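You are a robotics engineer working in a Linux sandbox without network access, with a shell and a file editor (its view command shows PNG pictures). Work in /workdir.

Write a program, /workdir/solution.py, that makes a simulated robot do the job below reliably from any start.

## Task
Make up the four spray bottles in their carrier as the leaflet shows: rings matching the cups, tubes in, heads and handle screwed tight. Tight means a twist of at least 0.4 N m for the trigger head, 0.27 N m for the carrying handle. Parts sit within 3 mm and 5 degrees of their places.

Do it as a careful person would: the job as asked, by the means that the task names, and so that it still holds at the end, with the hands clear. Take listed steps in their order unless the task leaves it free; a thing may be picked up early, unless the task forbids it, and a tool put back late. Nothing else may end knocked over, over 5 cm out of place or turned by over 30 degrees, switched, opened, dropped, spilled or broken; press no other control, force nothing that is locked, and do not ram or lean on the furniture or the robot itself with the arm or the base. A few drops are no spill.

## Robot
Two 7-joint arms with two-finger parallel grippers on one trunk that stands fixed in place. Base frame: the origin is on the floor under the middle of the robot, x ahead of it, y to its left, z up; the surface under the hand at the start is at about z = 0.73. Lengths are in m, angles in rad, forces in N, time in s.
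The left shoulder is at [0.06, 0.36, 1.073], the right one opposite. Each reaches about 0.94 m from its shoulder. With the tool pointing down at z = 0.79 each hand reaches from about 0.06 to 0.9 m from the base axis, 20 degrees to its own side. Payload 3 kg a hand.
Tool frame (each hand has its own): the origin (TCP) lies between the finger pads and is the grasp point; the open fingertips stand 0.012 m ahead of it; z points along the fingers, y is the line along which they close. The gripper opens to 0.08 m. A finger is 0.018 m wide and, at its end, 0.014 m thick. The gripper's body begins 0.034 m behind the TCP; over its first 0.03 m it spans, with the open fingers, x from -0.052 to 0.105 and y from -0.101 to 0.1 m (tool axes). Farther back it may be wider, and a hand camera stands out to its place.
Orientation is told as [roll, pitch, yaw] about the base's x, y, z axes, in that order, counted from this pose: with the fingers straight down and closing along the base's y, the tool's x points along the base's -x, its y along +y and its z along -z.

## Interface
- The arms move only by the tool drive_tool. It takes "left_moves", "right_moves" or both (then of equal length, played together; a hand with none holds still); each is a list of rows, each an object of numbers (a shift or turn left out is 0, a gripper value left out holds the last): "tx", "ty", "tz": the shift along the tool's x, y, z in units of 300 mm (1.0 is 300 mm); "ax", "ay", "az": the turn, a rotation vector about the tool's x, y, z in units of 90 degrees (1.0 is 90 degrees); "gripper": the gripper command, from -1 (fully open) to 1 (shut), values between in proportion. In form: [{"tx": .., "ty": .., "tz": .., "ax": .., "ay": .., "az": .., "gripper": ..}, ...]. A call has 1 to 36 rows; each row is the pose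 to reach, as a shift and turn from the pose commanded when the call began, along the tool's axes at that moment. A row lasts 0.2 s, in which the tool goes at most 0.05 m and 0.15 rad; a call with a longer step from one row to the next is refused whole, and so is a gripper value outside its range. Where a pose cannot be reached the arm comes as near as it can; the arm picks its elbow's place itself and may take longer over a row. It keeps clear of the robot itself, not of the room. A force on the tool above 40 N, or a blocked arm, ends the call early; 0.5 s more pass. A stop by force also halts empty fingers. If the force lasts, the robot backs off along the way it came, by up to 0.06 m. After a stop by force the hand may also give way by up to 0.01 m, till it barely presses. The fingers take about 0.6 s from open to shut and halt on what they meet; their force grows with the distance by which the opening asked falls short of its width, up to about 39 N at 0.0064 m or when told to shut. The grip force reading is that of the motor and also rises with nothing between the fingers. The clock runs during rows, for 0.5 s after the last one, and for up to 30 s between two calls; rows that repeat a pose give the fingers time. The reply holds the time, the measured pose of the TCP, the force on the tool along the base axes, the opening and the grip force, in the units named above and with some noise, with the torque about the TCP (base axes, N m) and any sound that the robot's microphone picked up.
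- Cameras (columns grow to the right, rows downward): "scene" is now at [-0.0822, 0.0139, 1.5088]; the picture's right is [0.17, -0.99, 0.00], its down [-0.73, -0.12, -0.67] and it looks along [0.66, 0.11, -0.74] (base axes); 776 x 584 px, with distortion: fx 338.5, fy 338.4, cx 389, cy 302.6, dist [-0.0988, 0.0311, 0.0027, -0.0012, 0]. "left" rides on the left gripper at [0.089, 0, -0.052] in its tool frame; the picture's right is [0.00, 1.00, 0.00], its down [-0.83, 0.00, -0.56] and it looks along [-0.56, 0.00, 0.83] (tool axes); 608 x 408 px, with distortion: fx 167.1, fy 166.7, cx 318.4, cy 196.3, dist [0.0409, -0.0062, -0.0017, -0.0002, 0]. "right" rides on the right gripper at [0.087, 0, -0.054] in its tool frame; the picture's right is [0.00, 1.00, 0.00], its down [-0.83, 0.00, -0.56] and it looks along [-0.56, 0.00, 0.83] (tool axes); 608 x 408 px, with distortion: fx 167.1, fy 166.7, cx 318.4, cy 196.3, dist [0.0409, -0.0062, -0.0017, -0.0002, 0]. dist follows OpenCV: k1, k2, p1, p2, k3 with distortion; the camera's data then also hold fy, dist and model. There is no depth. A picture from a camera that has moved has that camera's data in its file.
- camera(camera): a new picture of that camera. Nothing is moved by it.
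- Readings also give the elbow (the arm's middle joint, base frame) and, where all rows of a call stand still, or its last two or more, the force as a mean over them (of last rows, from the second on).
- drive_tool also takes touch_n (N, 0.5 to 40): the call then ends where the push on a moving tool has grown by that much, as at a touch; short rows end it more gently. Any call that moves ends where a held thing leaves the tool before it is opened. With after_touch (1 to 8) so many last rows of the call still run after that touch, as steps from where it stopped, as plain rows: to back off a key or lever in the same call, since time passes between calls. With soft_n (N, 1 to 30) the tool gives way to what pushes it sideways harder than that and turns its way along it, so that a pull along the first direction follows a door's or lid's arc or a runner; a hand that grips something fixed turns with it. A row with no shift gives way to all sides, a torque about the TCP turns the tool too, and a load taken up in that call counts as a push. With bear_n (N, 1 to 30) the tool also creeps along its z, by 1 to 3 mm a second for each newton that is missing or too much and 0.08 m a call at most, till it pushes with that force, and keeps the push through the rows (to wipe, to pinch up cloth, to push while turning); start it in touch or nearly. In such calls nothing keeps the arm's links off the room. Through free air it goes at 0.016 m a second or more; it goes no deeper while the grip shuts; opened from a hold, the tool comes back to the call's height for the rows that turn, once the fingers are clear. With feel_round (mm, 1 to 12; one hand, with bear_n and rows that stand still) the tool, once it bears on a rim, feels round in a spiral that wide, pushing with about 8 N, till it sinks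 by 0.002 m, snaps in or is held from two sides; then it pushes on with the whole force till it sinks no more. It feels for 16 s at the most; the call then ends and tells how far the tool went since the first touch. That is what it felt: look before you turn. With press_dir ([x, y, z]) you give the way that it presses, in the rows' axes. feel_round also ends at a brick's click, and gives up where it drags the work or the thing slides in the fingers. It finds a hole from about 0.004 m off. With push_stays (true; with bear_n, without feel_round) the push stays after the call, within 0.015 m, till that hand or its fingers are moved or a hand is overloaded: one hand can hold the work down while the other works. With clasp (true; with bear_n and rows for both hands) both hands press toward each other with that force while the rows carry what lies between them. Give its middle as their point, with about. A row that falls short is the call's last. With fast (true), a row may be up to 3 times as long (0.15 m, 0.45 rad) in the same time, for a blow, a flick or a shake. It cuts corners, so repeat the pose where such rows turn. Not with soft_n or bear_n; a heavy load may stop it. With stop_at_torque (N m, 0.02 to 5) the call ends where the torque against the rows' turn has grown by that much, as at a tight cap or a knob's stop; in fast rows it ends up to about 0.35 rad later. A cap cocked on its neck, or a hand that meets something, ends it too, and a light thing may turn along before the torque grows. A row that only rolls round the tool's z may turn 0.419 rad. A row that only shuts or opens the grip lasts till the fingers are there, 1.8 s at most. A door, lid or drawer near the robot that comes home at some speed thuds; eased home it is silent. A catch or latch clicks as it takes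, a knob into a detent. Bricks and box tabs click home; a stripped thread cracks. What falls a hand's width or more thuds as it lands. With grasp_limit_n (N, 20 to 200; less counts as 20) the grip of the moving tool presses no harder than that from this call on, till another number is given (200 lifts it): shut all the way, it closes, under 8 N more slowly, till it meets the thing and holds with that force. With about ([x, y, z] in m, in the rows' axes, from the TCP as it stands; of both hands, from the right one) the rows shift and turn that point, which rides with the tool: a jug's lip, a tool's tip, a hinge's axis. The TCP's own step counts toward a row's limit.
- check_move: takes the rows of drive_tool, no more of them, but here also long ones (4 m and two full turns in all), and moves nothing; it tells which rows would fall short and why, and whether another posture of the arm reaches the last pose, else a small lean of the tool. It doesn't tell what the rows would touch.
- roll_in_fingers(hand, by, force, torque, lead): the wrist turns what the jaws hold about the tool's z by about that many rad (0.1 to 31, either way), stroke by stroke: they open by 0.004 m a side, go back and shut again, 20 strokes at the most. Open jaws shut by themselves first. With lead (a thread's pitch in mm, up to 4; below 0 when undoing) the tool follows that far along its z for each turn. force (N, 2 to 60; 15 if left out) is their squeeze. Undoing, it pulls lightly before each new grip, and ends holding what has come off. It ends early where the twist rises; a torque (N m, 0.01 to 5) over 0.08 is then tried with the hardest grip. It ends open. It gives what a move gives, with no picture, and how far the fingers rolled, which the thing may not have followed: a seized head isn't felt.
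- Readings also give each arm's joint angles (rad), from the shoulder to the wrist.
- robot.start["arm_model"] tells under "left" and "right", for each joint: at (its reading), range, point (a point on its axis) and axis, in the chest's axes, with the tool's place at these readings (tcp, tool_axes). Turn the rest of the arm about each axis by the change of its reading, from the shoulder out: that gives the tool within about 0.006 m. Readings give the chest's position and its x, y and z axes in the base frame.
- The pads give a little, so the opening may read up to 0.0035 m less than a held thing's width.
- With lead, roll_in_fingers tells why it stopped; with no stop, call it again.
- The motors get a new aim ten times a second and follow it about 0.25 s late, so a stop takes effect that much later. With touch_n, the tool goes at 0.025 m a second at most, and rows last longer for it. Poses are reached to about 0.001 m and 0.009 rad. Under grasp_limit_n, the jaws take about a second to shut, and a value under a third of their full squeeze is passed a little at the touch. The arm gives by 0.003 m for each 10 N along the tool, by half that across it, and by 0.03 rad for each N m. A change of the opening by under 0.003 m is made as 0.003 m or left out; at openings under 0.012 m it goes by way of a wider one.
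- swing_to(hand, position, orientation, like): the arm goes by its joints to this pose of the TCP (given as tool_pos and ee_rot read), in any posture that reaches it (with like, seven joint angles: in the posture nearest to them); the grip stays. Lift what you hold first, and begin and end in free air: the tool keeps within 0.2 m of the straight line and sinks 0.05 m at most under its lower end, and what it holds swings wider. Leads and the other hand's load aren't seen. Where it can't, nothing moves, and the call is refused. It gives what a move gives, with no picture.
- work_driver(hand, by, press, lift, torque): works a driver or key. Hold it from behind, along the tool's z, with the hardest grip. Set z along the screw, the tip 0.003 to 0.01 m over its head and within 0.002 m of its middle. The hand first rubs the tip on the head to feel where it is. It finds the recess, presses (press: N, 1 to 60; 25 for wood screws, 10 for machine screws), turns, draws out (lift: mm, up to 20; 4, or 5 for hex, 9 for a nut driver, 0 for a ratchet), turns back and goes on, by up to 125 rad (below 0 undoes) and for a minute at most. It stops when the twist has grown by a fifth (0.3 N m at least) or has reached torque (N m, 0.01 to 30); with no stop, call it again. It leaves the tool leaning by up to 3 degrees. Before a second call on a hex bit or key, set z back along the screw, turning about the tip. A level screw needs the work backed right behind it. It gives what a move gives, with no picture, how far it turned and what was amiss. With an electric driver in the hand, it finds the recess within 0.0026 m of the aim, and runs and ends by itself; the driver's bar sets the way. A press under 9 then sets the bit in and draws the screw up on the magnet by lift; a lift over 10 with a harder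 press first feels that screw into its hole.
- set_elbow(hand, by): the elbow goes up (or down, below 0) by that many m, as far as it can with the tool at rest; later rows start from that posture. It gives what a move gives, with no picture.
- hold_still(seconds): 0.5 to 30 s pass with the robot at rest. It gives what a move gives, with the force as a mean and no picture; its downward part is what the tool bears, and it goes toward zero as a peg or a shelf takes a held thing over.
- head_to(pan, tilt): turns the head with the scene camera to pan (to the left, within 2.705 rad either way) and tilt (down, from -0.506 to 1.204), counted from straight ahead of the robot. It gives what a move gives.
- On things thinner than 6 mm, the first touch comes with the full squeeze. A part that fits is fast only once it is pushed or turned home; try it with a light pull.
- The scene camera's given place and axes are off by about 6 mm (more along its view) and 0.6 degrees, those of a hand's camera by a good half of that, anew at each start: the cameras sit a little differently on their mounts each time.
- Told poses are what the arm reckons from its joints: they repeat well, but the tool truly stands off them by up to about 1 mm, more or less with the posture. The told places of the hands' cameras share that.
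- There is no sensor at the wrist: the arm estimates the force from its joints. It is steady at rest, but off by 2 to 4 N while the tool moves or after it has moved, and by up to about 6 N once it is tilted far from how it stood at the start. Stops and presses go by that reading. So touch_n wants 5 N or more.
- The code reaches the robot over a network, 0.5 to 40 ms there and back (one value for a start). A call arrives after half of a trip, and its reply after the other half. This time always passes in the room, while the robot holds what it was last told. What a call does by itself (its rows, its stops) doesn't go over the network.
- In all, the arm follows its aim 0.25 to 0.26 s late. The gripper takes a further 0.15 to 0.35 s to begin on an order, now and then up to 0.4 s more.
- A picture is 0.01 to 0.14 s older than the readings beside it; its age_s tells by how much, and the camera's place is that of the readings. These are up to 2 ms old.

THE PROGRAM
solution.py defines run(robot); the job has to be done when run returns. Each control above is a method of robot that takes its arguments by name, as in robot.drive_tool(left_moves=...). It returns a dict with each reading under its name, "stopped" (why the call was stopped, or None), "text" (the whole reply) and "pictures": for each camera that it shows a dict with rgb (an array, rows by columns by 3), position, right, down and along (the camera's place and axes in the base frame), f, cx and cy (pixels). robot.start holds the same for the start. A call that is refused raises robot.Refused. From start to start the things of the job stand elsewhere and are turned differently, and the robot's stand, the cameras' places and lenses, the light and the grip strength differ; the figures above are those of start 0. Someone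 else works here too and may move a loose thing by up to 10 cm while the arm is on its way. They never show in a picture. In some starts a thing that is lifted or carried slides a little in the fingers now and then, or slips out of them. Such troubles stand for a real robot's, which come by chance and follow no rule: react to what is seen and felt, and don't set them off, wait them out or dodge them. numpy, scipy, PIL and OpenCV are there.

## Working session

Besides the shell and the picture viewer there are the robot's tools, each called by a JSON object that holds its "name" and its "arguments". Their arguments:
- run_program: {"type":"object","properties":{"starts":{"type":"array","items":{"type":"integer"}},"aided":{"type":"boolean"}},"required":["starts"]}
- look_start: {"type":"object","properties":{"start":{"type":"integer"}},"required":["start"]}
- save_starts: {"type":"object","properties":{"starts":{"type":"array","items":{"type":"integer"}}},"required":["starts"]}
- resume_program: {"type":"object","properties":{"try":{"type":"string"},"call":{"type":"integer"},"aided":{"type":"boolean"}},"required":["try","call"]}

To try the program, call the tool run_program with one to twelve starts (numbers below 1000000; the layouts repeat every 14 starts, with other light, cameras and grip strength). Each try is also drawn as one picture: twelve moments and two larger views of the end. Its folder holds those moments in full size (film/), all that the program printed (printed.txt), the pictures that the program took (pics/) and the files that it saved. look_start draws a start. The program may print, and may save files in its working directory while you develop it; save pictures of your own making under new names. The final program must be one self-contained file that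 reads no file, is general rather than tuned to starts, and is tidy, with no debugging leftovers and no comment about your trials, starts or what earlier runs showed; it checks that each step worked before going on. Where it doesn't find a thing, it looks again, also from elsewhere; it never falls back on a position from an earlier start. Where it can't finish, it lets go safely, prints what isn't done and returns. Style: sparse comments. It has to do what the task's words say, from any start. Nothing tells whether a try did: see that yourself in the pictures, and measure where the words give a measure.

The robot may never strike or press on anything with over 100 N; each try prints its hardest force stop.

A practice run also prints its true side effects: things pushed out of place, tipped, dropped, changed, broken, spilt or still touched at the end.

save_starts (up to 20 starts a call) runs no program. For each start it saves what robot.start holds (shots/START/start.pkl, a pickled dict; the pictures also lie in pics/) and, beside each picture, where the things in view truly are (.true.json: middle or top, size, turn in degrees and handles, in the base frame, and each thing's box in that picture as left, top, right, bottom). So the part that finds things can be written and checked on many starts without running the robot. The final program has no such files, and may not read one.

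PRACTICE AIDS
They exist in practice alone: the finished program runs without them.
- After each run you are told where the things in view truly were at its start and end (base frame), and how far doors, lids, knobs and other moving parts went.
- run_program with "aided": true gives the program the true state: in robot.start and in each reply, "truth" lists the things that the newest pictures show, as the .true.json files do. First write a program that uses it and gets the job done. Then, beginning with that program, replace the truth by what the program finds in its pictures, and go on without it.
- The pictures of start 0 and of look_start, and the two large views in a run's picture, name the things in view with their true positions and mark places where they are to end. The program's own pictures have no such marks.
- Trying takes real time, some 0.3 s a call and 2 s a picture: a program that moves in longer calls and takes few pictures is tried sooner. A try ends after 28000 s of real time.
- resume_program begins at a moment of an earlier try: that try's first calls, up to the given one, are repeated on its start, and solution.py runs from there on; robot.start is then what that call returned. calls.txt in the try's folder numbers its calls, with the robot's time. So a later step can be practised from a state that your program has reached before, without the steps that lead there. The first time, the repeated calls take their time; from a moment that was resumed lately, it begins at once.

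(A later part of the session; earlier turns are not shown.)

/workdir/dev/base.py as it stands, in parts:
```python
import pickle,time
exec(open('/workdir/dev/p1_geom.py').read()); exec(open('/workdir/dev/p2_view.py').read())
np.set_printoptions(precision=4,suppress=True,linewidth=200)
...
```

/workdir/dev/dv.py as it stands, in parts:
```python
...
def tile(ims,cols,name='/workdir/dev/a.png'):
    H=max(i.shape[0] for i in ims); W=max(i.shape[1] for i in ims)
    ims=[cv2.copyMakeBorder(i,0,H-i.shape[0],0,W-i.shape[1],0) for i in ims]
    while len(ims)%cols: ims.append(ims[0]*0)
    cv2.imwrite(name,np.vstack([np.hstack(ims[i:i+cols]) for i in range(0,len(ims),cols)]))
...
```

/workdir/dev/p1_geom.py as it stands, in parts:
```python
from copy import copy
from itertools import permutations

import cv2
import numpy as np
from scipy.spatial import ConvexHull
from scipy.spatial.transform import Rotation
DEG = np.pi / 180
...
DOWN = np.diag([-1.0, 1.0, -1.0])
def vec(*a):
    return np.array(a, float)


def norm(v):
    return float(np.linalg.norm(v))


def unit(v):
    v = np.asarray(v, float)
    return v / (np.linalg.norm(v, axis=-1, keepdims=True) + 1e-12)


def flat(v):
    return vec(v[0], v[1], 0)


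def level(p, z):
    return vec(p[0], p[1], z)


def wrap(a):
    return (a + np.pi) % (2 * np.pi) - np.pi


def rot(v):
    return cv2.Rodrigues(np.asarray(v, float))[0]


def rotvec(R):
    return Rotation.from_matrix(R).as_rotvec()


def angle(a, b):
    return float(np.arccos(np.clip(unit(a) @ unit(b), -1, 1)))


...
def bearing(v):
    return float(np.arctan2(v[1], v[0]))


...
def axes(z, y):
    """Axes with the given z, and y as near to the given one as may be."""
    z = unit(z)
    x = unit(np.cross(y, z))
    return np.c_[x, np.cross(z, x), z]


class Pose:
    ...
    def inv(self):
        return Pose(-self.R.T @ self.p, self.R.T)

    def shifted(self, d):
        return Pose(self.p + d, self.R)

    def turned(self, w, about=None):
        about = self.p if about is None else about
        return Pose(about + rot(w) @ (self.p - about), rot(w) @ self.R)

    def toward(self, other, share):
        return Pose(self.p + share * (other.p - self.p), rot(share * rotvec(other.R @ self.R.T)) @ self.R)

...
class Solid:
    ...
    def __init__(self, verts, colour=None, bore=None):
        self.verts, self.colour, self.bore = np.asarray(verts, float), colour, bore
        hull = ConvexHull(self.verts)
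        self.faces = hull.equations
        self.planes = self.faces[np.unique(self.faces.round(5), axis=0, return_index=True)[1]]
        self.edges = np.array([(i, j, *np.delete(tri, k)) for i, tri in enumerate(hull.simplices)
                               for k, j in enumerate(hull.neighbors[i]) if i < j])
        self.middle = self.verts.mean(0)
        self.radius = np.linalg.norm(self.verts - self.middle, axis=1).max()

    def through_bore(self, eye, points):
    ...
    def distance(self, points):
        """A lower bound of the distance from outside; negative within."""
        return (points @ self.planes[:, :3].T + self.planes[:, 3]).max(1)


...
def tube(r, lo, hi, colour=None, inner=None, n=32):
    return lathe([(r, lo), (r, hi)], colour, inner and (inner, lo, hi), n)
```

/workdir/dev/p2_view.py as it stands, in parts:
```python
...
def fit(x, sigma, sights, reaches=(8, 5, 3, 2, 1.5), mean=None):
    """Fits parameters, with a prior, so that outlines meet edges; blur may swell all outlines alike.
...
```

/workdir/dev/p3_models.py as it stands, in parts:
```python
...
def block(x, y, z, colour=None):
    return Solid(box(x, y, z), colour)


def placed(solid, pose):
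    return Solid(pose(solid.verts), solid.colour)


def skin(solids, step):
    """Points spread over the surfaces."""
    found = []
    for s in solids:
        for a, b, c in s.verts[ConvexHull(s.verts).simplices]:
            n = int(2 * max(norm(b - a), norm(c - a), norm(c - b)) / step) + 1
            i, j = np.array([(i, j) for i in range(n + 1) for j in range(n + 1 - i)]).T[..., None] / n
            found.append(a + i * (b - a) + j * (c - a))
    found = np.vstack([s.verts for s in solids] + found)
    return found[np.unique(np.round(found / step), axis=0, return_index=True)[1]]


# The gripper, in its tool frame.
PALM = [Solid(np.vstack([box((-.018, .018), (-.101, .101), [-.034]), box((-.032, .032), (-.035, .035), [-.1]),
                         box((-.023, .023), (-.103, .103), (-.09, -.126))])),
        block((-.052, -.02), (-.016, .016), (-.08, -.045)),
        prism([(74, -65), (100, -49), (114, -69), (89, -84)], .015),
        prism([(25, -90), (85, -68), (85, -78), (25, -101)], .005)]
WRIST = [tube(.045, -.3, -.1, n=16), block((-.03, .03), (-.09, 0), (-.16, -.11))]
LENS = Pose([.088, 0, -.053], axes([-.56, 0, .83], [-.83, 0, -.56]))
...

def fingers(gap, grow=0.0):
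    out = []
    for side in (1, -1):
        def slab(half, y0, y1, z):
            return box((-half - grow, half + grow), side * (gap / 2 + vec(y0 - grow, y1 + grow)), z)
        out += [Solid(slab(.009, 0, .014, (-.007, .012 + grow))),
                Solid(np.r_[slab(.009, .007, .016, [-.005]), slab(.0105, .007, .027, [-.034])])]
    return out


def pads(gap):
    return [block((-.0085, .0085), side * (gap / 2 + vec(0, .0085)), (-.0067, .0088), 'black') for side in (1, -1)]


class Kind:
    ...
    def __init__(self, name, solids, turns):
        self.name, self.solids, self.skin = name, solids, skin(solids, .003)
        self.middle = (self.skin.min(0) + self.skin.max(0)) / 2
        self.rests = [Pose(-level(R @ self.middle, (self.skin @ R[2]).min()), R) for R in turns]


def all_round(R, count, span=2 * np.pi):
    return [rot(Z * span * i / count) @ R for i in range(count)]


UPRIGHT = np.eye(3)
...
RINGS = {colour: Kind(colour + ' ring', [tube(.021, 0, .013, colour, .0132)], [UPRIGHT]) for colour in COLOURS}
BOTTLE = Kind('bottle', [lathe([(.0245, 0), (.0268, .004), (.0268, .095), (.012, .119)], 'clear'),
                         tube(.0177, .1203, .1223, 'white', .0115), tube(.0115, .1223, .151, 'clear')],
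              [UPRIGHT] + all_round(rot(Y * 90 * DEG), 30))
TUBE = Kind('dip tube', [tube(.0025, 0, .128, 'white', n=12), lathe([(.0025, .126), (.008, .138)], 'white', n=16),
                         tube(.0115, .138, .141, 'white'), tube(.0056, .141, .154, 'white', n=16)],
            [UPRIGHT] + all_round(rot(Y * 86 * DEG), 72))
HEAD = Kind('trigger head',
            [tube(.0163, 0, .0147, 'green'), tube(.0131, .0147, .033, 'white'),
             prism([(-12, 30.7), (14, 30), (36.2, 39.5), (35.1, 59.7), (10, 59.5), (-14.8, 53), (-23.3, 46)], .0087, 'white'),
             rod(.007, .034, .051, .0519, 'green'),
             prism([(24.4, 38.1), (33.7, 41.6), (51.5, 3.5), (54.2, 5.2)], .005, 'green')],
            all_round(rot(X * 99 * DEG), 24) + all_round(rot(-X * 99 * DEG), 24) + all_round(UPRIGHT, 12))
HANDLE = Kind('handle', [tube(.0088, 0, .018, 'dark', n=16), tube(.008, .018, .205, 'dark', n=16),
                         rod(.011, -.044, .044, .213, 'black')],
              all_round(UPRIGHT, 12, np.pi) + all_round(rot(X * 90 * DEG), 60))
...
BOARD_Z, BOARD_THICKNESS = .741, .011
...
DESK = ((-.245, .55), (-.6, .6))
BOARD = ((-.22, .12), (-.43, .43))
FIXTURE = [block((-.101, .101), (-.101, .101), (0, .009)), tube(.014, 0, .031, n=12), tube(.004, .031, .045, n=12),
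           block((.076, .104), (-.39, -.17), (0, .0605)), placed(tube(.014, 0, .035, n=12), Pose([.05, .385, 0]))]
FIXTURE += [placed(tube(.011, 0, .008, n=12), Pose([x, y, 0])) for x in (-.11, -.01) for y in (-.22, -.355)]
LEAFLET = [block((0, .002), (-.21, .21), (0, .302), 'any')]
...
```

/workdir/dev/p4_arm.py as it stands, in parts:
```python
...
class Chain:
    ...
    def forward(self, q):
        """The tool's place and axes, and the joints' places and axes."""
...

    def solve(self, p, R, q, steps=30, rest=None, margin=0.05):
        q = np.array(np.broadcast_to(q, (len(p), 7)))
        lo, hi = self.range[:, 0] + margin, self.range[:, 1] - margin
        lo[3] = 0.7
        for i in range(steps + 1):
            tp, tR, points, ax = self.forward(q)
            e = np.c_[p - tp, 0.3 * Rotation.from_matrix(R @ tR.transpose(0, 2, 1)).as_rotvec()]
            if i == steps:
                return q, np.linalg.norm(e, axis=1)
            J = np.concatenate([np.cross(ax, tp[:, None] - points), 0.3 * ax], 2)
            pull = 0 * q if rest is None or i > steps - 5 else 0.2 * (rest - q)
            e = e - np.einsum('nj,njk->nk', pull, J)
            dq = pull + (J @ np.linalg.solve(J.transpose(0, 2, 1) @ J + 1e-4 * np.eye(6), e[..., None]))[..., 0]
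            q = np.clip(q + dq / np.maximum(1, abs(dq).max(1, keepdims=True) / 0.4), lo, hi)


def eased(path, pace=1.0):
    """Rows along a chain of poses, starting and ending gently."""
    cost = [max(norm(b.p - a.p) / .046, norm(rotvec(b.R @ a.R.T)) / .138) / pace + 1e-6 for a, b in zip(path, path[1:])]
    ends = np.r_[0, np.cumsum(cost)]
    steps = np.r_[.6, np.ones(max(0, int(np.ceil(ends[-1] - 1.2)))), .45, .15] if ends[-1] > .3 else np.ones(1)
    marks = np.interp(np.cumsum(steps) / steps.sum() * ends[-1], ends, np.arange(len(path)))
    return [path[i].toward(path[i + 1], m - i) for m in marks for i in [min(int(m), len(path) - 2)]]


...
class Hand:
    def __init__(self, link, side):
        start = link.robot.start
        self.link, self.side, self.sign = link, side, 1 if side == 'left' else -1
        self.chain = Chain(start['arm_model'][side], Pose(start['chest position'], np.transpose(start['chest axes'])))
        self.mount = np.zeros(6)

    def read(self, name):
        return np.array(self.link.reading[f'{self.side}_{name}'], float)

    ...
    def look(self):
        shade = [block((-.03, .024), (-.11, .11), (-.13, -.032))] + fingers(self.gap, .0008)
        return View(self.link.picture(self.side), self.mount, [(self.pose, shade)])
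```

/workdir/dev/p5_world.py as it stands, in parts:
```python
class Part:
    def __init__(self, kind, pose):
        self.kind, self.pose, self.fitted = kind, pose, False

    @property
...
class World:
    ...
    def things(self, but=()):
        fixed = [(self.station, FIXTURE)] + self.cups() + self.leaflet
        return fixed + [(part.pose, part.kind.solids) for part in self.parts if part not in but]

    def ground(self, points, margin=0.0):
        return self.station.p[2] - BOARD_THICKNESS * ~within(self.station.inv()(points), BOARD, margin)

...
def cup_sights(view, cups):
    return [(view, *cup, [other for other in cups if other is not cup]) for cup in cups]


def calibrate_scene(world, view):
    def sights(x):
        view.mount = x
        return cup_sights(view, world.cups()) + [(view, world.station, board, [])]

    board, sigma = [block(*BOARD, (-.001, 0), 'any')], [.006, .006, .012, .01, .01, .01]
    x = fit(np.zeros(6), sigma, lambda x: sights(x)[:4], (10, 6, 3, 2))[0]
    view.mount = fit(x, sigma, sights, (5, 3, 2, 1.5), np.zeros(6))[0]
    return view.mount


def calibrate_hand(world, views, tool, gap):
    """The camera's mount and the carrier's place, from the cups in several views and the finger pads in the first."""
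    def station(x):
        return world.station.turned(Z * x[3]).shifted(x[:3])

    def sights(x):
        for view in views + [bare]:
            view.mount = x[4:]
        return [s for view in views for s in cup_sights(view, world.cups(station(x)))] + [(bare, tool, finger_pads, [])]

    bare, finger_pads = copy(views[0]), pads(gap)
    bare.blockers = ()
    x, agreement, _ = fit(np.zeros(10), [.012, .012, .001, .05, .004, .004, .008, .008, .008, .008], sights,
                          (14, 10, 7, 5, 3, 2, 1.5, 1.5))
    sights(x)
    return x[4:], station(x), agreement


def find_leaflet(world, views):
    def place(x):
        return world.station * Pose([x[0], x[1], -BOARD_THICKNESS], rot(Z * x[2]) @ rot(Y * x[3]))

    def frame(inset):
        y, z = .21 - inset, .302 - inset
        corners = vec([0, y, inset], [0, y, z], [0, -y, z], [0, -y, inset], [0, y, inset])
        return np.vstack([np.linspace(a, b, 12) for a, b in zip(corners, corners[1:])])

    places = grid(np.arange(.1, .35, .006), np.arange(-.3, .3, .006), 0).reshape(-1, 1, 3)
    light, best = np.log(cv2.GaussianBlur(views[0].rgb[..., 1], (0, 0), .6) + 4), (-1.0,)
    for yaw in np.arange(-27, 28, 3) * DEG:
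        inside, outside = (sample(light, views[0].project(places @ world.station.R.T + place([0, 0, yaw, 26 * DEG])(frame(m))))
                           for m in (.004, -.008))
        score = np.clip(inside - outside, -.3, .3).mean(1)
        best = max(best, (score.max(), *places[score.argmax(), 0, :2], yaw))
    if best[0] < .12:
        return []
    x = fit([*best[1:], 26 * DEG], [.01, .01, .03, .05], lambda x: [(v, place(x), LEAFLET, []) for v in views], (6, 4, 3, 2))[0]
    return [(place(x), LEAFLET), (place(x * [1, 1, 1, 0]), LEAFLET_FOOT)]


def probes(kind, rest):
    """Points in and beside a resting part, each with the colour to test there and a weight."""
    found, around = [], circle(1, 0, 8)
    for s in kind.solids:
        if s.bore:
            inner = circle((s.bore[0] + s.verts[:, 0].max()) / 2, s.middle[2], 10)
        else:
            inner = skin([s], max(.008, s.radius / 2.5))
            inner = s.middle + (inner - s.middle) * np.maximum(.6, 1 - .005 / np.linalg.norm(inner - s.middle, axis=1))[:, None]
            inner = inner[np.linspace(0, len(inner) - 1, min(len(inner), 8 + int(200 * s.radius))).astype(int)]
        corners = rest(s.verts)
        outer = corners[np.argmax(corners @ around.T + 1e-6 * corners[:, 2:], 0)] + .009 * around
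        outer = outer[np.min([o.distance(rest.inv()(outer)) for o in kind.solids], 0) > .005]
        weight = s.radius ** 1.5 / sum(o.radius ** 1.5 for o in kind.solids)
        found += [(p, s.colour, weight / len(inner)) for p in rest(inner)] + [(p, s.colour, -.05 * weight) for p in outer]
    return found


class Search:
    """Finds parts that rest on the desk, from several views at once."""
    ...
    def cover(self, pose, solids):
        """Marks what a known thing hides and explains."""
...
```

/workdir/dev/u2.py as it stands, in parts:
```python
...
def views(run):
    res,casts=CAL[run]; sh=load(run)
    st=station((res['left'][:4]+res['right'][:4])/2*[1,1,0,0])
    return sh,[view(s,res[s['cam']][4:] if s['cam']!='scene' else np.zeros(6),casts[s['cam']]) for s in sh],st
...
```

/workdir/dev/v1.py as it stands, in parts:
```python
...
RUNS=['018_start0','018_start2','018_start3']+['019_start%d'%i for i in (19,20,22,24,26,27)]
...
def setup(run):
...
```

View /workdir/dev/a.png

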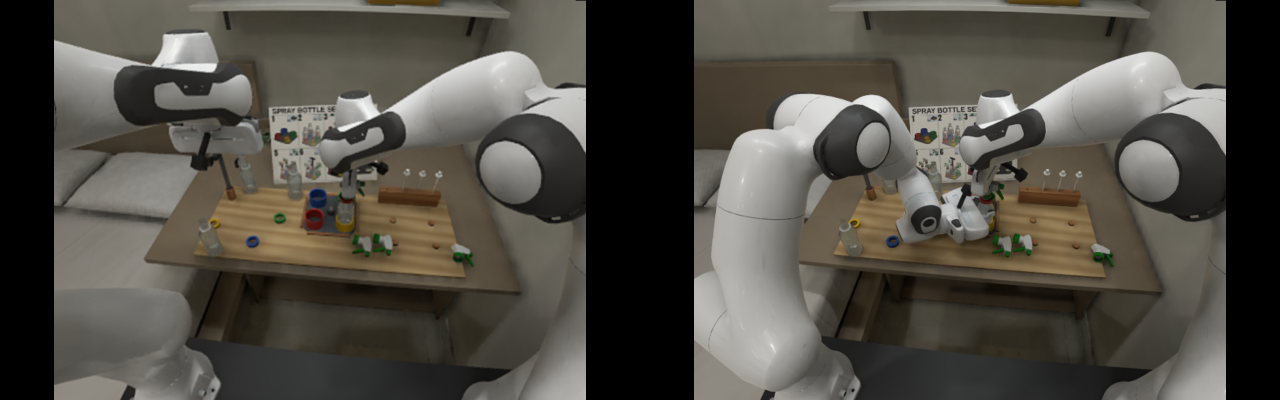

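```bash
cd /workdir/dev; python3 - <<'EOF'
s=open('p1_geom.py').read()
s=s.replace("from copy import copy\n","from copy import copy\nfrom functools import cached_property, lru_cache\n")
s=s.replace("""        self.middle = self.verts.mean(0)
        self.radius = np.linalg.norm(self.verts - self.middle, axis=1).max()
""","""        self.middle, self.low, self.high = self.verts.mean(0), self.verts.min(0), self.verts.max(0)
        self.radius = np.linalg.norm(self.verts - self.middle, axis=1).max()
        self.triangles = self.verts[hull.simplices]

    def spread(self, step):
        \"\"\"Points spread over the surface.\"\"\"
        found = [self.verts]
        for a, b, c in self.triangles:
            n = int(1.5 * max(norm(b - a), norm(c - a), norm(c - b)) / step) + 1
            i, j = (k[:, None] / n for k in np.triu_indices(n + 1))
            found.append(a + i * (b - a) + (1 - j) * (c - a))
        found = np.vstack(found)
        return found[np.unique(np.round(found / step), axis=0, return_index=True)[1]]

    @cached_property
    def skin(self):
        return self.spread(np.clip(self.radius / 12, 0.003, 0.008))
""")
open('p1_geom.py','w').write(s)
s=open('p3_models.py').read()
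a=s.index("def skin("); b=s.index("# The gripper, in")
s=s[:a]+s[b:]
s=s.replace("name, solids, skin(solids, .003)","name, solids, np.vstack([s.skin for s in solids])")
s=s.replace("def fingers(gap, grow=0.0):","@lru_cache(None)\ndef fingers(gap, grow=0.0):")
s=s.replace("tube(.045, -.3, -.1, n=16)","tube(.046, -.295, -.1, n=16)")
s=s.replace("""FIXTURE = [block((-.101, .101), (-.101, .101), (0, .009)), tube(.014, 0, .031, n=12), tube(.004, .031, .045, n=12),
           block((.076, .104), (-.39, -.17), (0, .0605)), placed(tube(.014, 0, .035, n=12), Pose([.05, .385, 0]))]
""","""STUD = [tube(.014, 0, .031, n=12), tube(.004, .031, .045, n=12)]
HOMES = [(HANDLE, vec(.05, .385, 0))] + [(TUBE, vec(.09, -.1975 - .055 * i, 0)) for i in range(4)]
FIXTURE = [block((-.101, .101), (-.101, .101), (0, .009)), block((.076, .104), (-.39, -.17), (0, .0605)),
           placed(tube(.014, 0, .035, n=12), Pose(HOMES[0][1]))] + STUD
""")
s+='''

class Grip:
    """A way to hold a part, across its axis at a height, leaning from straight down toward or away from the camera."""

    def __init__(self, height, lean, width, opening, cost=0.0, turn=0, shallow=0.0, spins=1, pose=None):
        self.pose = (pose or Pose(Z * height, rot(Z * turn * DEG))) * Pose(R=rot(Y * lean * DEG) @ DOWN) * Pose(-Z * shallow)
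        self.width, self.opening, self.cost, self.lean = width, opening, cost, lean
        self.variants = [Pose(R=R) * self.pose for R in all_round(UPRIGHT, spins)]


def tip_depth(lean):
    return .012 * np.cos(lean * DEG) + .009 * abs(np.sin(lean * DEG))


def both_ways(*leans):
    return sorted({sign * lean for lean in leans for sign in (1, -1)})


BAR = Pose([0, 0, .213])
FLATS = [Grip(.048, lean, .0177, .036, turn=turn) for lean in both_ways(0, 12, 24, 34) for turn in (0, 180)]
BAR_GRIPS = [Grip(.212, lean, .021, .046, turn=turn) for lean in both_ways(0, 12, 25) for turn in (0, 180)]
BAR_GRIPS += [Grip(0, 0, .021, .046, .2, shallow=.002 * (abs(roll) > 40), pose=BAR * Pose(R=rot(X * roll * DEG) @ rot(Z * turn * DEG)))
              for roll in both_ways(12, 25, 38, 70, 90) for turn in (0, 180)]
STEADYING = [Grip(.085, lean, .053, .076, shallow=.004, spins=36) for lean in both_ways(65, 78, 90)]
GRIPS = {BOTTLE: [Grip(.139, lean, .0235, .048, spins=24) for lean in both_ways(0, 15, 30, 45, 60, 75, 90)]
         + [Grip(height, lean, .053, .078, 1.0, shallow=.006, spins=24) for lean in both_ways(72, 90, 108) for height in (.022, .05, .08)],
         TUBE: [Grip(.1425 + tip_depth(lean), lean, .01, .03, spins=24) for lean in both_ways(0, 12, 24, 36)]
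         + [Grip(.151, lean, .01, .03, 1.0, shallow=.003, spins=24) for lean in both_ways(70, 88)],
         HEAD: [Grip(.011, lean, .0306, .043, turn=turn, shallow=.001) for lean in both_ways(55, 70, 85, 100) for turn in (90, -90)]
         + FLATS
         + [Grip(0, lean, .057, .076, 2.0, shallow=.005, pose=Pose([.001, 0, .029], axes(side * Y, flip * Z)))
            for lean in both_ways(0, 20) for side in (1, -1) for flip in (1, -1)],
         HANDLE: BAR_GRIPS}
for ring in RINGS.values():
    GRIPS[ring] = [Grip(.0018 + tip_depth(lean), lean, .0405, .06, spins=24) for lean in both_ways(0, 15, 30, 42)]
'''
open('p3_models.py','w').write(s)
s=open('p5_world.py').read()
s=s.replace("skin([s], max(.008, s.radius / 2.5))","s.spread(max(.008, s.radius / 2.5))")
s=s.replace("""        self.kind, self.pose, self.fitted = kind, pose, False
""","""        self.kind, self.pose, self.state = kind, pose, state
""").replace("def __init__(self, kind, pose):","def __init__(self, kind, pose, state='loose'):")
s=s.replace("""    sights(x)
    return x[4:], station(x), agreement""","""    sights(x)
    return x[4:], station(x), agreement""")
a=s.index("def calibrate_scene"); b=s.index("def find_leaflet")
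s=s[:a]+'''def calibrate_scene(world, view):
    def sights(x):
        view.mount = x
        return cup_sights(view, world.cups()) + [(view, world.station, BOARD_TOP, [])]

    sigma = [.006, .006, .012, .01, .01, .01]
    x = fit(np.zeros(6), sigma, lambda x: sights(x)[:4], (10, 6, 3, 2))[0]
    view.mount = fit(x, sigma, sights, (5, 3, 2, 1.5), np.zeros(6))[0]
    return view.mount


def calibrate_hand(world, views, tool, gap):
    """The camera's mount and the carrier's place, from the cups in several views and the finger pads in the first."""
    def station(x):
        return world.station.turned(Z * x[3]).shifted(x[:3])

    def sights(x, board=()):
        for view in views + [bare]:
            view.mount = x[4:]
        cups = world.cups(station(x))
        return ([s for view in views for s in cup_sights(view, cups)] + [(bare, tool, finger_pads, [])]
                + [(view, station(x), board, cups + [(station(x), FIXTURE)]) for view in views if board])

    bare, finger_pads = copy(views[0]), pads(gap)
    bare.blockers = ()
    sigma = [.012, .012, .001, .05, .004, .004, .008, .008, .008, .008]
    x = fit(np.zeros(10), sigma, sights, (14, 10, 7, 5, 3, 2))[0]
    x, agreement, _ = fit(x, sigma, lambda x: sights(x, BOARD_TOP), (3, 2, 1.5), np.zeros(10))
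    sights(x)
    return x[4:], station(x), agreement


'''+s[b:]
open('p5_world.py','w').write(s)
s=open('p3_models.py').read()
s=s.replace("STUD = [","BOARD_TOP = [block(*BOARD, (-.001, 0), 'any')]\nSTUD = [")
open('p3_models.py','w').write(s)

s=open('p4_arm.py').read()
a=s.index("    def solve("); b=s.index("def eased(")
s=s[:a]+'''    def solve(self, poses, q, steps=12):
        """Postures near q with the elbow up, and whether they reach the poses."""
        p, R = np.array([t.p for t in poses]), np.array([t.R for t in poses])
        q = np.array(np.broadcast_to(q, (len(p), 7)))
        lo, hi = self.range[:, 0] + .06, self.range[:, 1] - .06
        lo[3], lo[6], hi[6] = .8, -np.inf, np.inf
        weight = vec(1, 1, .25, 1, 1, 1, 1)
        for i in range(steps + 1):
            tp, tR, points, ax = self.forward(q)
            e = np.c_[p - tp, .3 * Rotation.from_matrix(R @ tR.transpose(0, 2, 1)).as_rotvec()]
            if i == steps:
                return q, np.linalg.norm(e, axis=1) < .001
            J = np.concatenate([np.cross(ax, tp[:, None] - points), .3 * ax], 2)
            pull = -.5 * q * (weight < 1) * (i < steps - 3)
            e, J = e - np.einsum('nj,njk->nk', pull, J), J * weight[:, None]
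            dq = pull + weight * (J @ np.linalg.solve(J.transpose(0, 2, 1) @ J + 1e-4 * np.eye(6), e[..., None]))[..., 0]
            q = np.clip(q + dq / np.maximum(1, abs(dq).max(1, keepdims=True) / .5), lo, hi)

    def strain(self, q):
        """How awkward the postures are; inf beyond the joints' range."""
        room = np.minimum(q - self.range[:, 0], self.range[:, 1] - q)
        cost = 2 * np.maximum(0, .4 - room).sum(-1) + .15 * abs(q[..., 4]) + .05 * abs(q[..., 6] + .6)
        cost = cost + 1.5 * np.maximum(0, 1.2 - q[..., 3]) + 2 * np.maximum(0, .5 - abs(q[..., 5]))
        return np.where(room.min(-1) < .05, np.inf, cost)

    def postures(self, poses):
        """The easiest posture for each pose, and its strain."""
        n = len(poses)
        q = np.tile(vec(0, .3, 0, 1.9, 0, 1.1, 0), (3, n, 1))
        q[..., 0] = [bearing(t.p - .2 * t.z - self.shoulder) * self.axes[0, 2] for t in poses]
        q[..., 4] = vec(0, 1.7, -1.7)[:, None]
        q = q.reshape(-1, 7)
        R = self.forward(q)[1].transpose(0, 2, 1) @ np.array([t.R for t in poses * 3])
        q[:, 6] = np.arctan2(R[:, 1, 0] - R[:, 0, 1], R[:, 0, 0] + R[:, 1, 1]) * np.sign(self.axes[6] @ self.tool.z)
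        q, ok = self.solve(poses * 3, q, 16)
        middle = self.range[6].mean()
        q[:, 6] = middle + wrap(q[:, 6] - middle)
        cost = np.where(ok, self.strain(q), np.inf).reshape(3, n)
        return q.reshape(3, n, 7)[cost.argmin(0), range(n)], cost.min(0)

    def balls(self, q):
        """Middles and radii of balls that cover the forearm."""
        _, _, points, ax = self.forward(q[None])
        elbow, wrist, bracket = points[0, 3], points[0, 5], -np.sign(self.shoulder[1]) * ax[0, 5]
        along = wrist + vec(0, .2, .4, .6, .8, 1)[:, None] * (elbow - wrist)
        middles = np.vstack([along, along[:3] + vec(.075, .075, .05)[:, None] * bracket, (wrist + points[0, 6]) / 2])
        return middles, vec(.058, .05, .055, .06, .065, .08, .05, .05, .05, .055)


'''+s[b:]
s=s.replace("""    cost = [max(norm(b.p - a.p) / .046, norm(rotvec(b.R @ a.R.T)) / .138) / pace + 1e-6 for a, b in zip(path, path[1:])]
    ends = np.r_[0, np.cumsum(cost)]""","""    cost = [max(norm(b.p - a.p) / .046, norm(rotvec(b.R @ a.R.T)) / .138) + 1e-6 for a, b in zip(path, path[1:])]
    ends = np.r_[0, np.cumsum(np.divide(cost, pace))]""")
s=s.replace("        self.mount = np.zeros(6)\n","        self.mount, self.cast, self.load, self.hold = np.zeros(6), np.ones(3), None, None\n")
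s=s.replace("fingers(self.gap, .0008)","fingers(round(self.gap, 3), .001)").replace("[(self.pose, shade)])","[(self.pose, shade)], self.cast)")
open('p4_arm.py','w').write(s)
EOF
cat > p6_plan.py <<'EOF'


def pieces(gap, kind=None, hold=None):
    """What moves with the tool: each solid with its pose in the tool, its margin, and whether it may touch the work."""
    found = [(s, None, .004, False) for s in PALM] + [(s, None, .008, False) for s in WRIST]
    found += [(s, None, .002, True) for s in fingers(round(gap, 3))]
    return found + [(s, hold, .002, True) for s in (kind.solids if kind else [])]


class Room:
    """All that a hand may run into; work are the solids that its fingers and its load may touch."""
    FAR = .03

    def __init__(self, world, work=(), but=(), extra=()):
        def points(things):
            return np.vstack([np.zeros((0, 3))] + [pose(s.skin) for pose, solids in things for s in solids])

        def is_work(pose, solid):
            return any(solid in solids and norm(pose.p - p.p) < 1e-9 for p, solids in work)

        rest = points([(pose, [s for s in solids if not is_work(pose, s)]) for pose, solids in world.things(but) + list(extra)])
        self.world, self.points = world, np.vstack([rest, points(work)])
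        self.foreign, self.tree = np.arange(len(self.points)) < len(rest), cKDTree(self.points)

    def clearance(self, pose, body, chain=None, q=None, enough=-1.0):
        """The least room left beyond the margins, up to FAR; ends early once that is under enough."""
        least, wall = self.FAR, self.world.station.inv()
        if q is not None:
            middles, radii = chain.balls(q)
            room = np.minimum(self.tree.query(middles, distance_upper_bound=.15)[0], middles[:, 2] - BOARD_Z)
            least = min(least, (np.minimum(room, wall(middles)[:, 1] - DESK[1][0]) - radii).min() - .008)
        near = (self.points - pose.p) @ pose.R
        inside = np.einsum('ij,ij->i', near, near) < .34 ** 2
        near, foreign = near[inside], self.foreign[inside]
        for solid, place, margin, touches in body:
            if least < enough:
                break
            corners = (pose * place if place else pose)(solid.verts)
            if corners[:, 2].min() < BOARD_Z + .04 and not place:
                least = min(least, (corners[:, 2] - self.world.ground(corners, .003)).min() - (.001 if touches else margin))
            least = min(least, wall(corners)[:, 1].min() - DESK[1][0] - .015)
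            points = place.inv()(near) if place else near
            reach = max(least, 0) + margin
            close = np.all((points > solid.low - reach) & (points < solid.high + reach), 1) & (foreign | (not touches))
            if close.any():
                least = min(least, solid.distance(points[close]).min() - margin)
        return least


def backed(pose, by):
    return pose.shifted(-pose.z * by)


def tilt(pose):
    return angle(pose.z, -Z)


def room_along(hand, room, stops, q):
    """The least clearance at the (pose, body) stops, which lie near posture q; negative if one is out of reach."""
    qs, ok = hand.chain.solve([pose for pose, _ in stops], q, 8)
    if not ok.all() or np.isinf(hand.chain.strain(qs)).any():
        return -1.0
    least = room.FAR
    for (pose, body), q in zip(stops, qs):
        least = min(least, room.clearance(pose, body, hand.chain, q, 0.0))
        if least < 0:
            break
    return least


def cheapest(hand, room, poses, costs, stops, limit=np.inf, count=1):
    """The best of the poses as (cost, index, posture); stops(i) is what must be clear for each."""
    usable = [i for i, pose in enumerate(poses) if costs[i] < limit and pose.z[2] < .1
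              and norm(pose.p - .207 * pose.z - hand.chain.shoulder) < .8]
    if not usable:
        return []
    qs, strain = hand.chain.postures([poses[i] for i in usable])
    found, total = [], strain + np.asarray(costs)[usable]
    for k in np.argsort(total):
        if total[k] >= (found[count - 1][0] if len(found) >= count else limit):
            break
        least = room_along(hand, room, stops(usable[k]), qs[k])
        if least >= 0:
            found.append((total[k] + .6 * np.exp(-least / .004), usable[k], qs[k]))
            found.sort(key=lambda f: f[0])
    return found[:count]


def route(hand, room, body, start, goal):
    """Poses from one (pose, posture) to another, lifted over what is in the way, and the clearance at each; or None."""
    (a, qa), (b, qb), chain = start, goal, hand.chain
    n = int(max(norm(b.p - a.p) / .02, abs(qb - qa).max() / .12)) + 2
    share = np.linspace(0, 1, n + 1)[:, None]
    qs, ps = qa + share * (qb - qa), a.p + share * (b.p - a.p)
    Rs = chain.forward(qs)[1]
    Rs[0], Rs[-1] = a.R, b.R
    ends = [(end, min(room.clearance(end, body), .02)) for end in (a, b)]

    def wanted(pose):
        return min([.02] + [c - .001 + .25 * norm(pose.p - end.p) for end, c in ends])

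    def clear(pose):
        return room.clearance(pose, body, enough=wanted(pose)) >= wanted(pose)

    z = ps[:, 2].copy()
    for i in range(1, n):
        while not clear(Pose(level(ps[i], z[i]), Rs[i])):
            z[i] += .012
            if z[i] > 1.3:
                return None
    lifted = np.where(z > ps[:, 2], z, 0)
    z = np.maximum(z, np.max([lifted, np.roll(lifted, 1), np.roll(lifted, -1)], 0))
    z = np.maximum(z, np.minimum(np.maximum.accumulate(z), np.maximum.accumulate(z[::-1])[::-1]))
    corners = [(a, qa)] + [(Pose(level(p, h), R), q) for p, h, R, q in zip(ps, z, Rs, qs)] + [(b, qb)]
    path, seeds = [a], [qa]
    for (p0, _), (p1, q) in zip(corners, corners[1:]):
        steps = int(np.ceil(max(norm(p1.p - p0.p) / .025, abs(p1.R - p0.R).max() / .3) - 1e-6))
        path += [p0.toward(p1, (k + 1) / steps) for k in range(steps)]
        seeds += [q] * steps
    qs, ok = chain.solve(path, np.array(seeds))
    if not ok[1:].all() or np.isinf(chain.strain(qs[1:])).any() or abs(np.diff(qs, axis=0)).max() > .7:
        return None
    rooms = [room.clearance(pose, body, chain, q) for pose, q in zip(path, qs)]
    if all(c >= min(wanted(pose) - .002, .002) for pose, c in zip(path[1:], rooms[1:])):
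        return path, rooms


def routes(hand, room, body, start, goal, vias=()):
    """The direct route, then some by way of other places."""
    yield route(hand, room, body, start, goal)
    (a, qa), (b, qb) = start, goal
    nearer = [p + reach * unit(flat(hand.chain.shoulder - p)) + Z * up
              for reach, up in ((.1, .05), (.2, .12)) for p in ((a.p + b.p) / 2, a.p, b.p)]
    for p in list(vias) + nearer + [vec(.42, .3 * hand.sign, 1.15)]:
        for share in (1, .5, 0):
            seed = qa + share * (qb - qa)
            via = Pose(p, hand.chain.forward(seed[None])[1][0])
            q, ok = hand.chain.solve([via], seed, 20)
            if ok[0] and room.clearance(via, body, hand.chain, q[0]) > .008:
                first = route(hand, room, body, start, (via, q[0]))
                second = first and route(hand, room, body, (via, q[0]), goal)
                yield second and (first[0] + second[0][1:], first[1] + second[1][1:])


class Seat:
    """Where a part is to go: its pose but for the turn about the upright, and how far above that it enters."""

    def __init__(self, pose, entry, work=(), cup=None, hover=.012):
        self.pose, self.entry, self.work, self.cup, self.hover = pose, entry, list(work), cup, entry + hover

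    def stops(self, tool, kind, hold, opening):
        empty, laden, above = pieces(opening), pieces(opening, kind, hold), tool.shifted(Z * self.hover)
        return [(tool, laden), (above, laden), (backed(above, LOOK_BACK), laden), (backed(tool, .03), empty), (backed(tool, STAND_OFF), empty)]


STAND_OFF, LOOK_BACK = .06, .03
LIFTS = {TUBE: .075, HANDLE: .05}


def lift_of(part):
    return LIFTS.get(part.kind, .03) if part.upright else .03


def plan_pick(world, hand, part, grip, room, limit=np.inf):
    poses, body = [part.pose * variant for variant in grip.variants], pieces(grip.opening)
    costs = [grip.cost + tilt(pose) if tilt(pose) < 1.0 or part.upright else np.inf for pose in poses]
    found = cheapest(hand, room, poses, costs, lambda i: [(pose, body) for pose in (
        poses[i], backed(poses[i], .03), backed(poses[i], STAND_OFF), poses[i].shifted(Z * lift_of(part)))], limit)
    return found and (found[0][0], grip.variants[found[0][1]], found[0][2])


def plan_place(hand, kind, hold, opening, seat, room, limit=np.inf):
    """The best tool pose for putting a held part on the seat, as (cost, pose, posture)."""
    poses = [(seat.pose * hold.inv()).turned(Z * yaw, seat.pose(kind.middle if seat.cup is None else 0 * Z)) for yaw in np.arange(0, 360, 15) * DEG]
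    found = cheapest(hand, room, poses, [.6 * tilt(pose) for pose in poses], lambda i: seat.stops(poses[i], kind, hold, opening), limit)
    return found and (found[0][0], poses[found[0][1]], found[0][2])


class Plan:
    def __init__(self, cost, hand, part, grip, variant, q, seat):
        self.cost, self.hand, self.part, self.grip, self.variant, self.q, self.seat = cost, hand, part, grip, variant, q, seat


def plan_transfer(world, hands, parts, seat, barred=()):
    """The easiest way to bring one of the parts to the seat, or None."""
    best, places = None, {}
    there = Room(world, seat.work, but=parts if len(parts) == 1 else ())
    rooms = [Room(world, [(part.pose, part.kind.solids)]) for part in parts]
    for grip in sorted(GRIPS[parts[0].kind], key=lambda g: g.cost + abs(g.lean) * DEG):
        for hand in hands:
            for part, here in zip(parts, rooms):
                limit = best.cost if best else np.inf
                if (part, hand, grip) in barred or grip.cost + .6 * tilt(seat.pose * grip.pose) >= limit or not places.get((hand, grip), True):
                    continue
                pick = plan_pick(world, hand, part, grip, here, limit)
                if pick and (hand, grip) not in places:
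                    places[hand, grip] = plan_place(hand, part.kind, grip.pose.inv(), grip.opening, seat, there, limit)
                if pick and places[hand, grip] and pick[0] + places[hand, grip][0] < limit:
                    best = Plan(pick[0] + places[hand, grip][0], hand, part, grip, pick[1], pick[2], seat)
    return best
EOF
sed -i 's/from scipy.spatial import ConvexHull/from scipy.spatial import ConvexHull, cKDTree/' p1_geom.py
cat > v4.py <<'EOF'
from v1 import *
W={}
for run in RUNS:
    sh,w,V,T=setup(run); use=[V[i] for i in (0,1,4,5,6,9,10)]
    w.parts=[Part(k,w.station*Pose(p),'home') for k,p in HOMES]; S=Search(w,use)
    for kind,n in [(HEAD,4)]+[(k,1) for k in RINGS.values()]+[(BOTTLE,4)]:
        for i in range(n):
            p=S.best(kind)[1]; w.parts.append(p); S.cover(p.pose,kind.solids)
    print(run,w.station.p,round(bearing(w.station.R[:,0]),4),[np.round(p.pose.R[2],2).tolist() for p in w.parts if p.kind is HEAD])
    W[int(run.split('start')[1])%14]=((w.station.p,w.station.R),[(p.p,p.R) for p,_ in w.leaflet],[(p.kind.name,p.pose.p,p.pose.R,p.state) for p in w.parts])
pickle.dump(W,open('worlds.pkl','wb'))
EOF
python3 v4.py
```

```text
018_start0 [0.6393 0.0546 0.741 ] -0.0011 [[0.01, -0.99, -0.14], [0.01, -0.99, -0.16], [0.01, -0.98, -0.18], [0.01, -0.99, -0.13]]
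018_start2 [0.5896 0.0541 0.741 ] -0.0002 [[0.12, -0.99, -0.12], [-0.0, -0.99, -0.14], [-0.01, -0.99, -0.14], [-0.15, -0.99, -0.02]]
018_start3 [ 0.7407 -0.0444  0.741 ] -0.0019 [[0.0, -0.99, -0.14], [-0.0, -0.99, -0.14], [-0.01, -0.99, -0.14], [0.02, -0.99, -0.15]]
019_start19 [0.6897 0.0061 0.741 ] -0.0033 [[-0.0, -0.99, -0.13], [-0.0, -0.99, -0.13], [-0.01, -0.99, -0.13], [0.07, -0.99, 0.14]]
019_start20 [0.591  0.0553 0.741 ] -0.0014 [[0.0, -0.99, -0.14], [-0.0, -0.99, -0.16], [0.05, -0.99, -0.13], [-0.13, -0.95, -0.27]]
019_start22 [0.4898 0.0043 0.741 ] 0.0019 [[0.01, -0.99, -0.15], [0.04, -0.99, -0.14], [-0.0, -0.99, -0.15], [0.01, -0.98, -0.18]]
019_start24 [ 0.6394 -0.0444  0.741 ] -0.0005 [[-0.01, -0.99, -0.16], [0.03, -0.99, -0.12], [-0.01, -0.99, -0.14], [0.23, -0.97, -0.01]]
019_start26 [ 0.5896 -0.0941  0.741 ] 0.0015 [[0.05, -0.98, -0.17], [0.0, -0.99, -0.14], [0.01, -0.99, -0.15], [0.01, -0.99, -0.14]]
019_start27 [0.7403 0.005  0.741 ] 0.0023 [[0.0, -0.99, -0.15], [-0.01, -0.99, -0.12], [-0.02, -0.99, -0.13], [0.31, -0.85, -0.43]]
```

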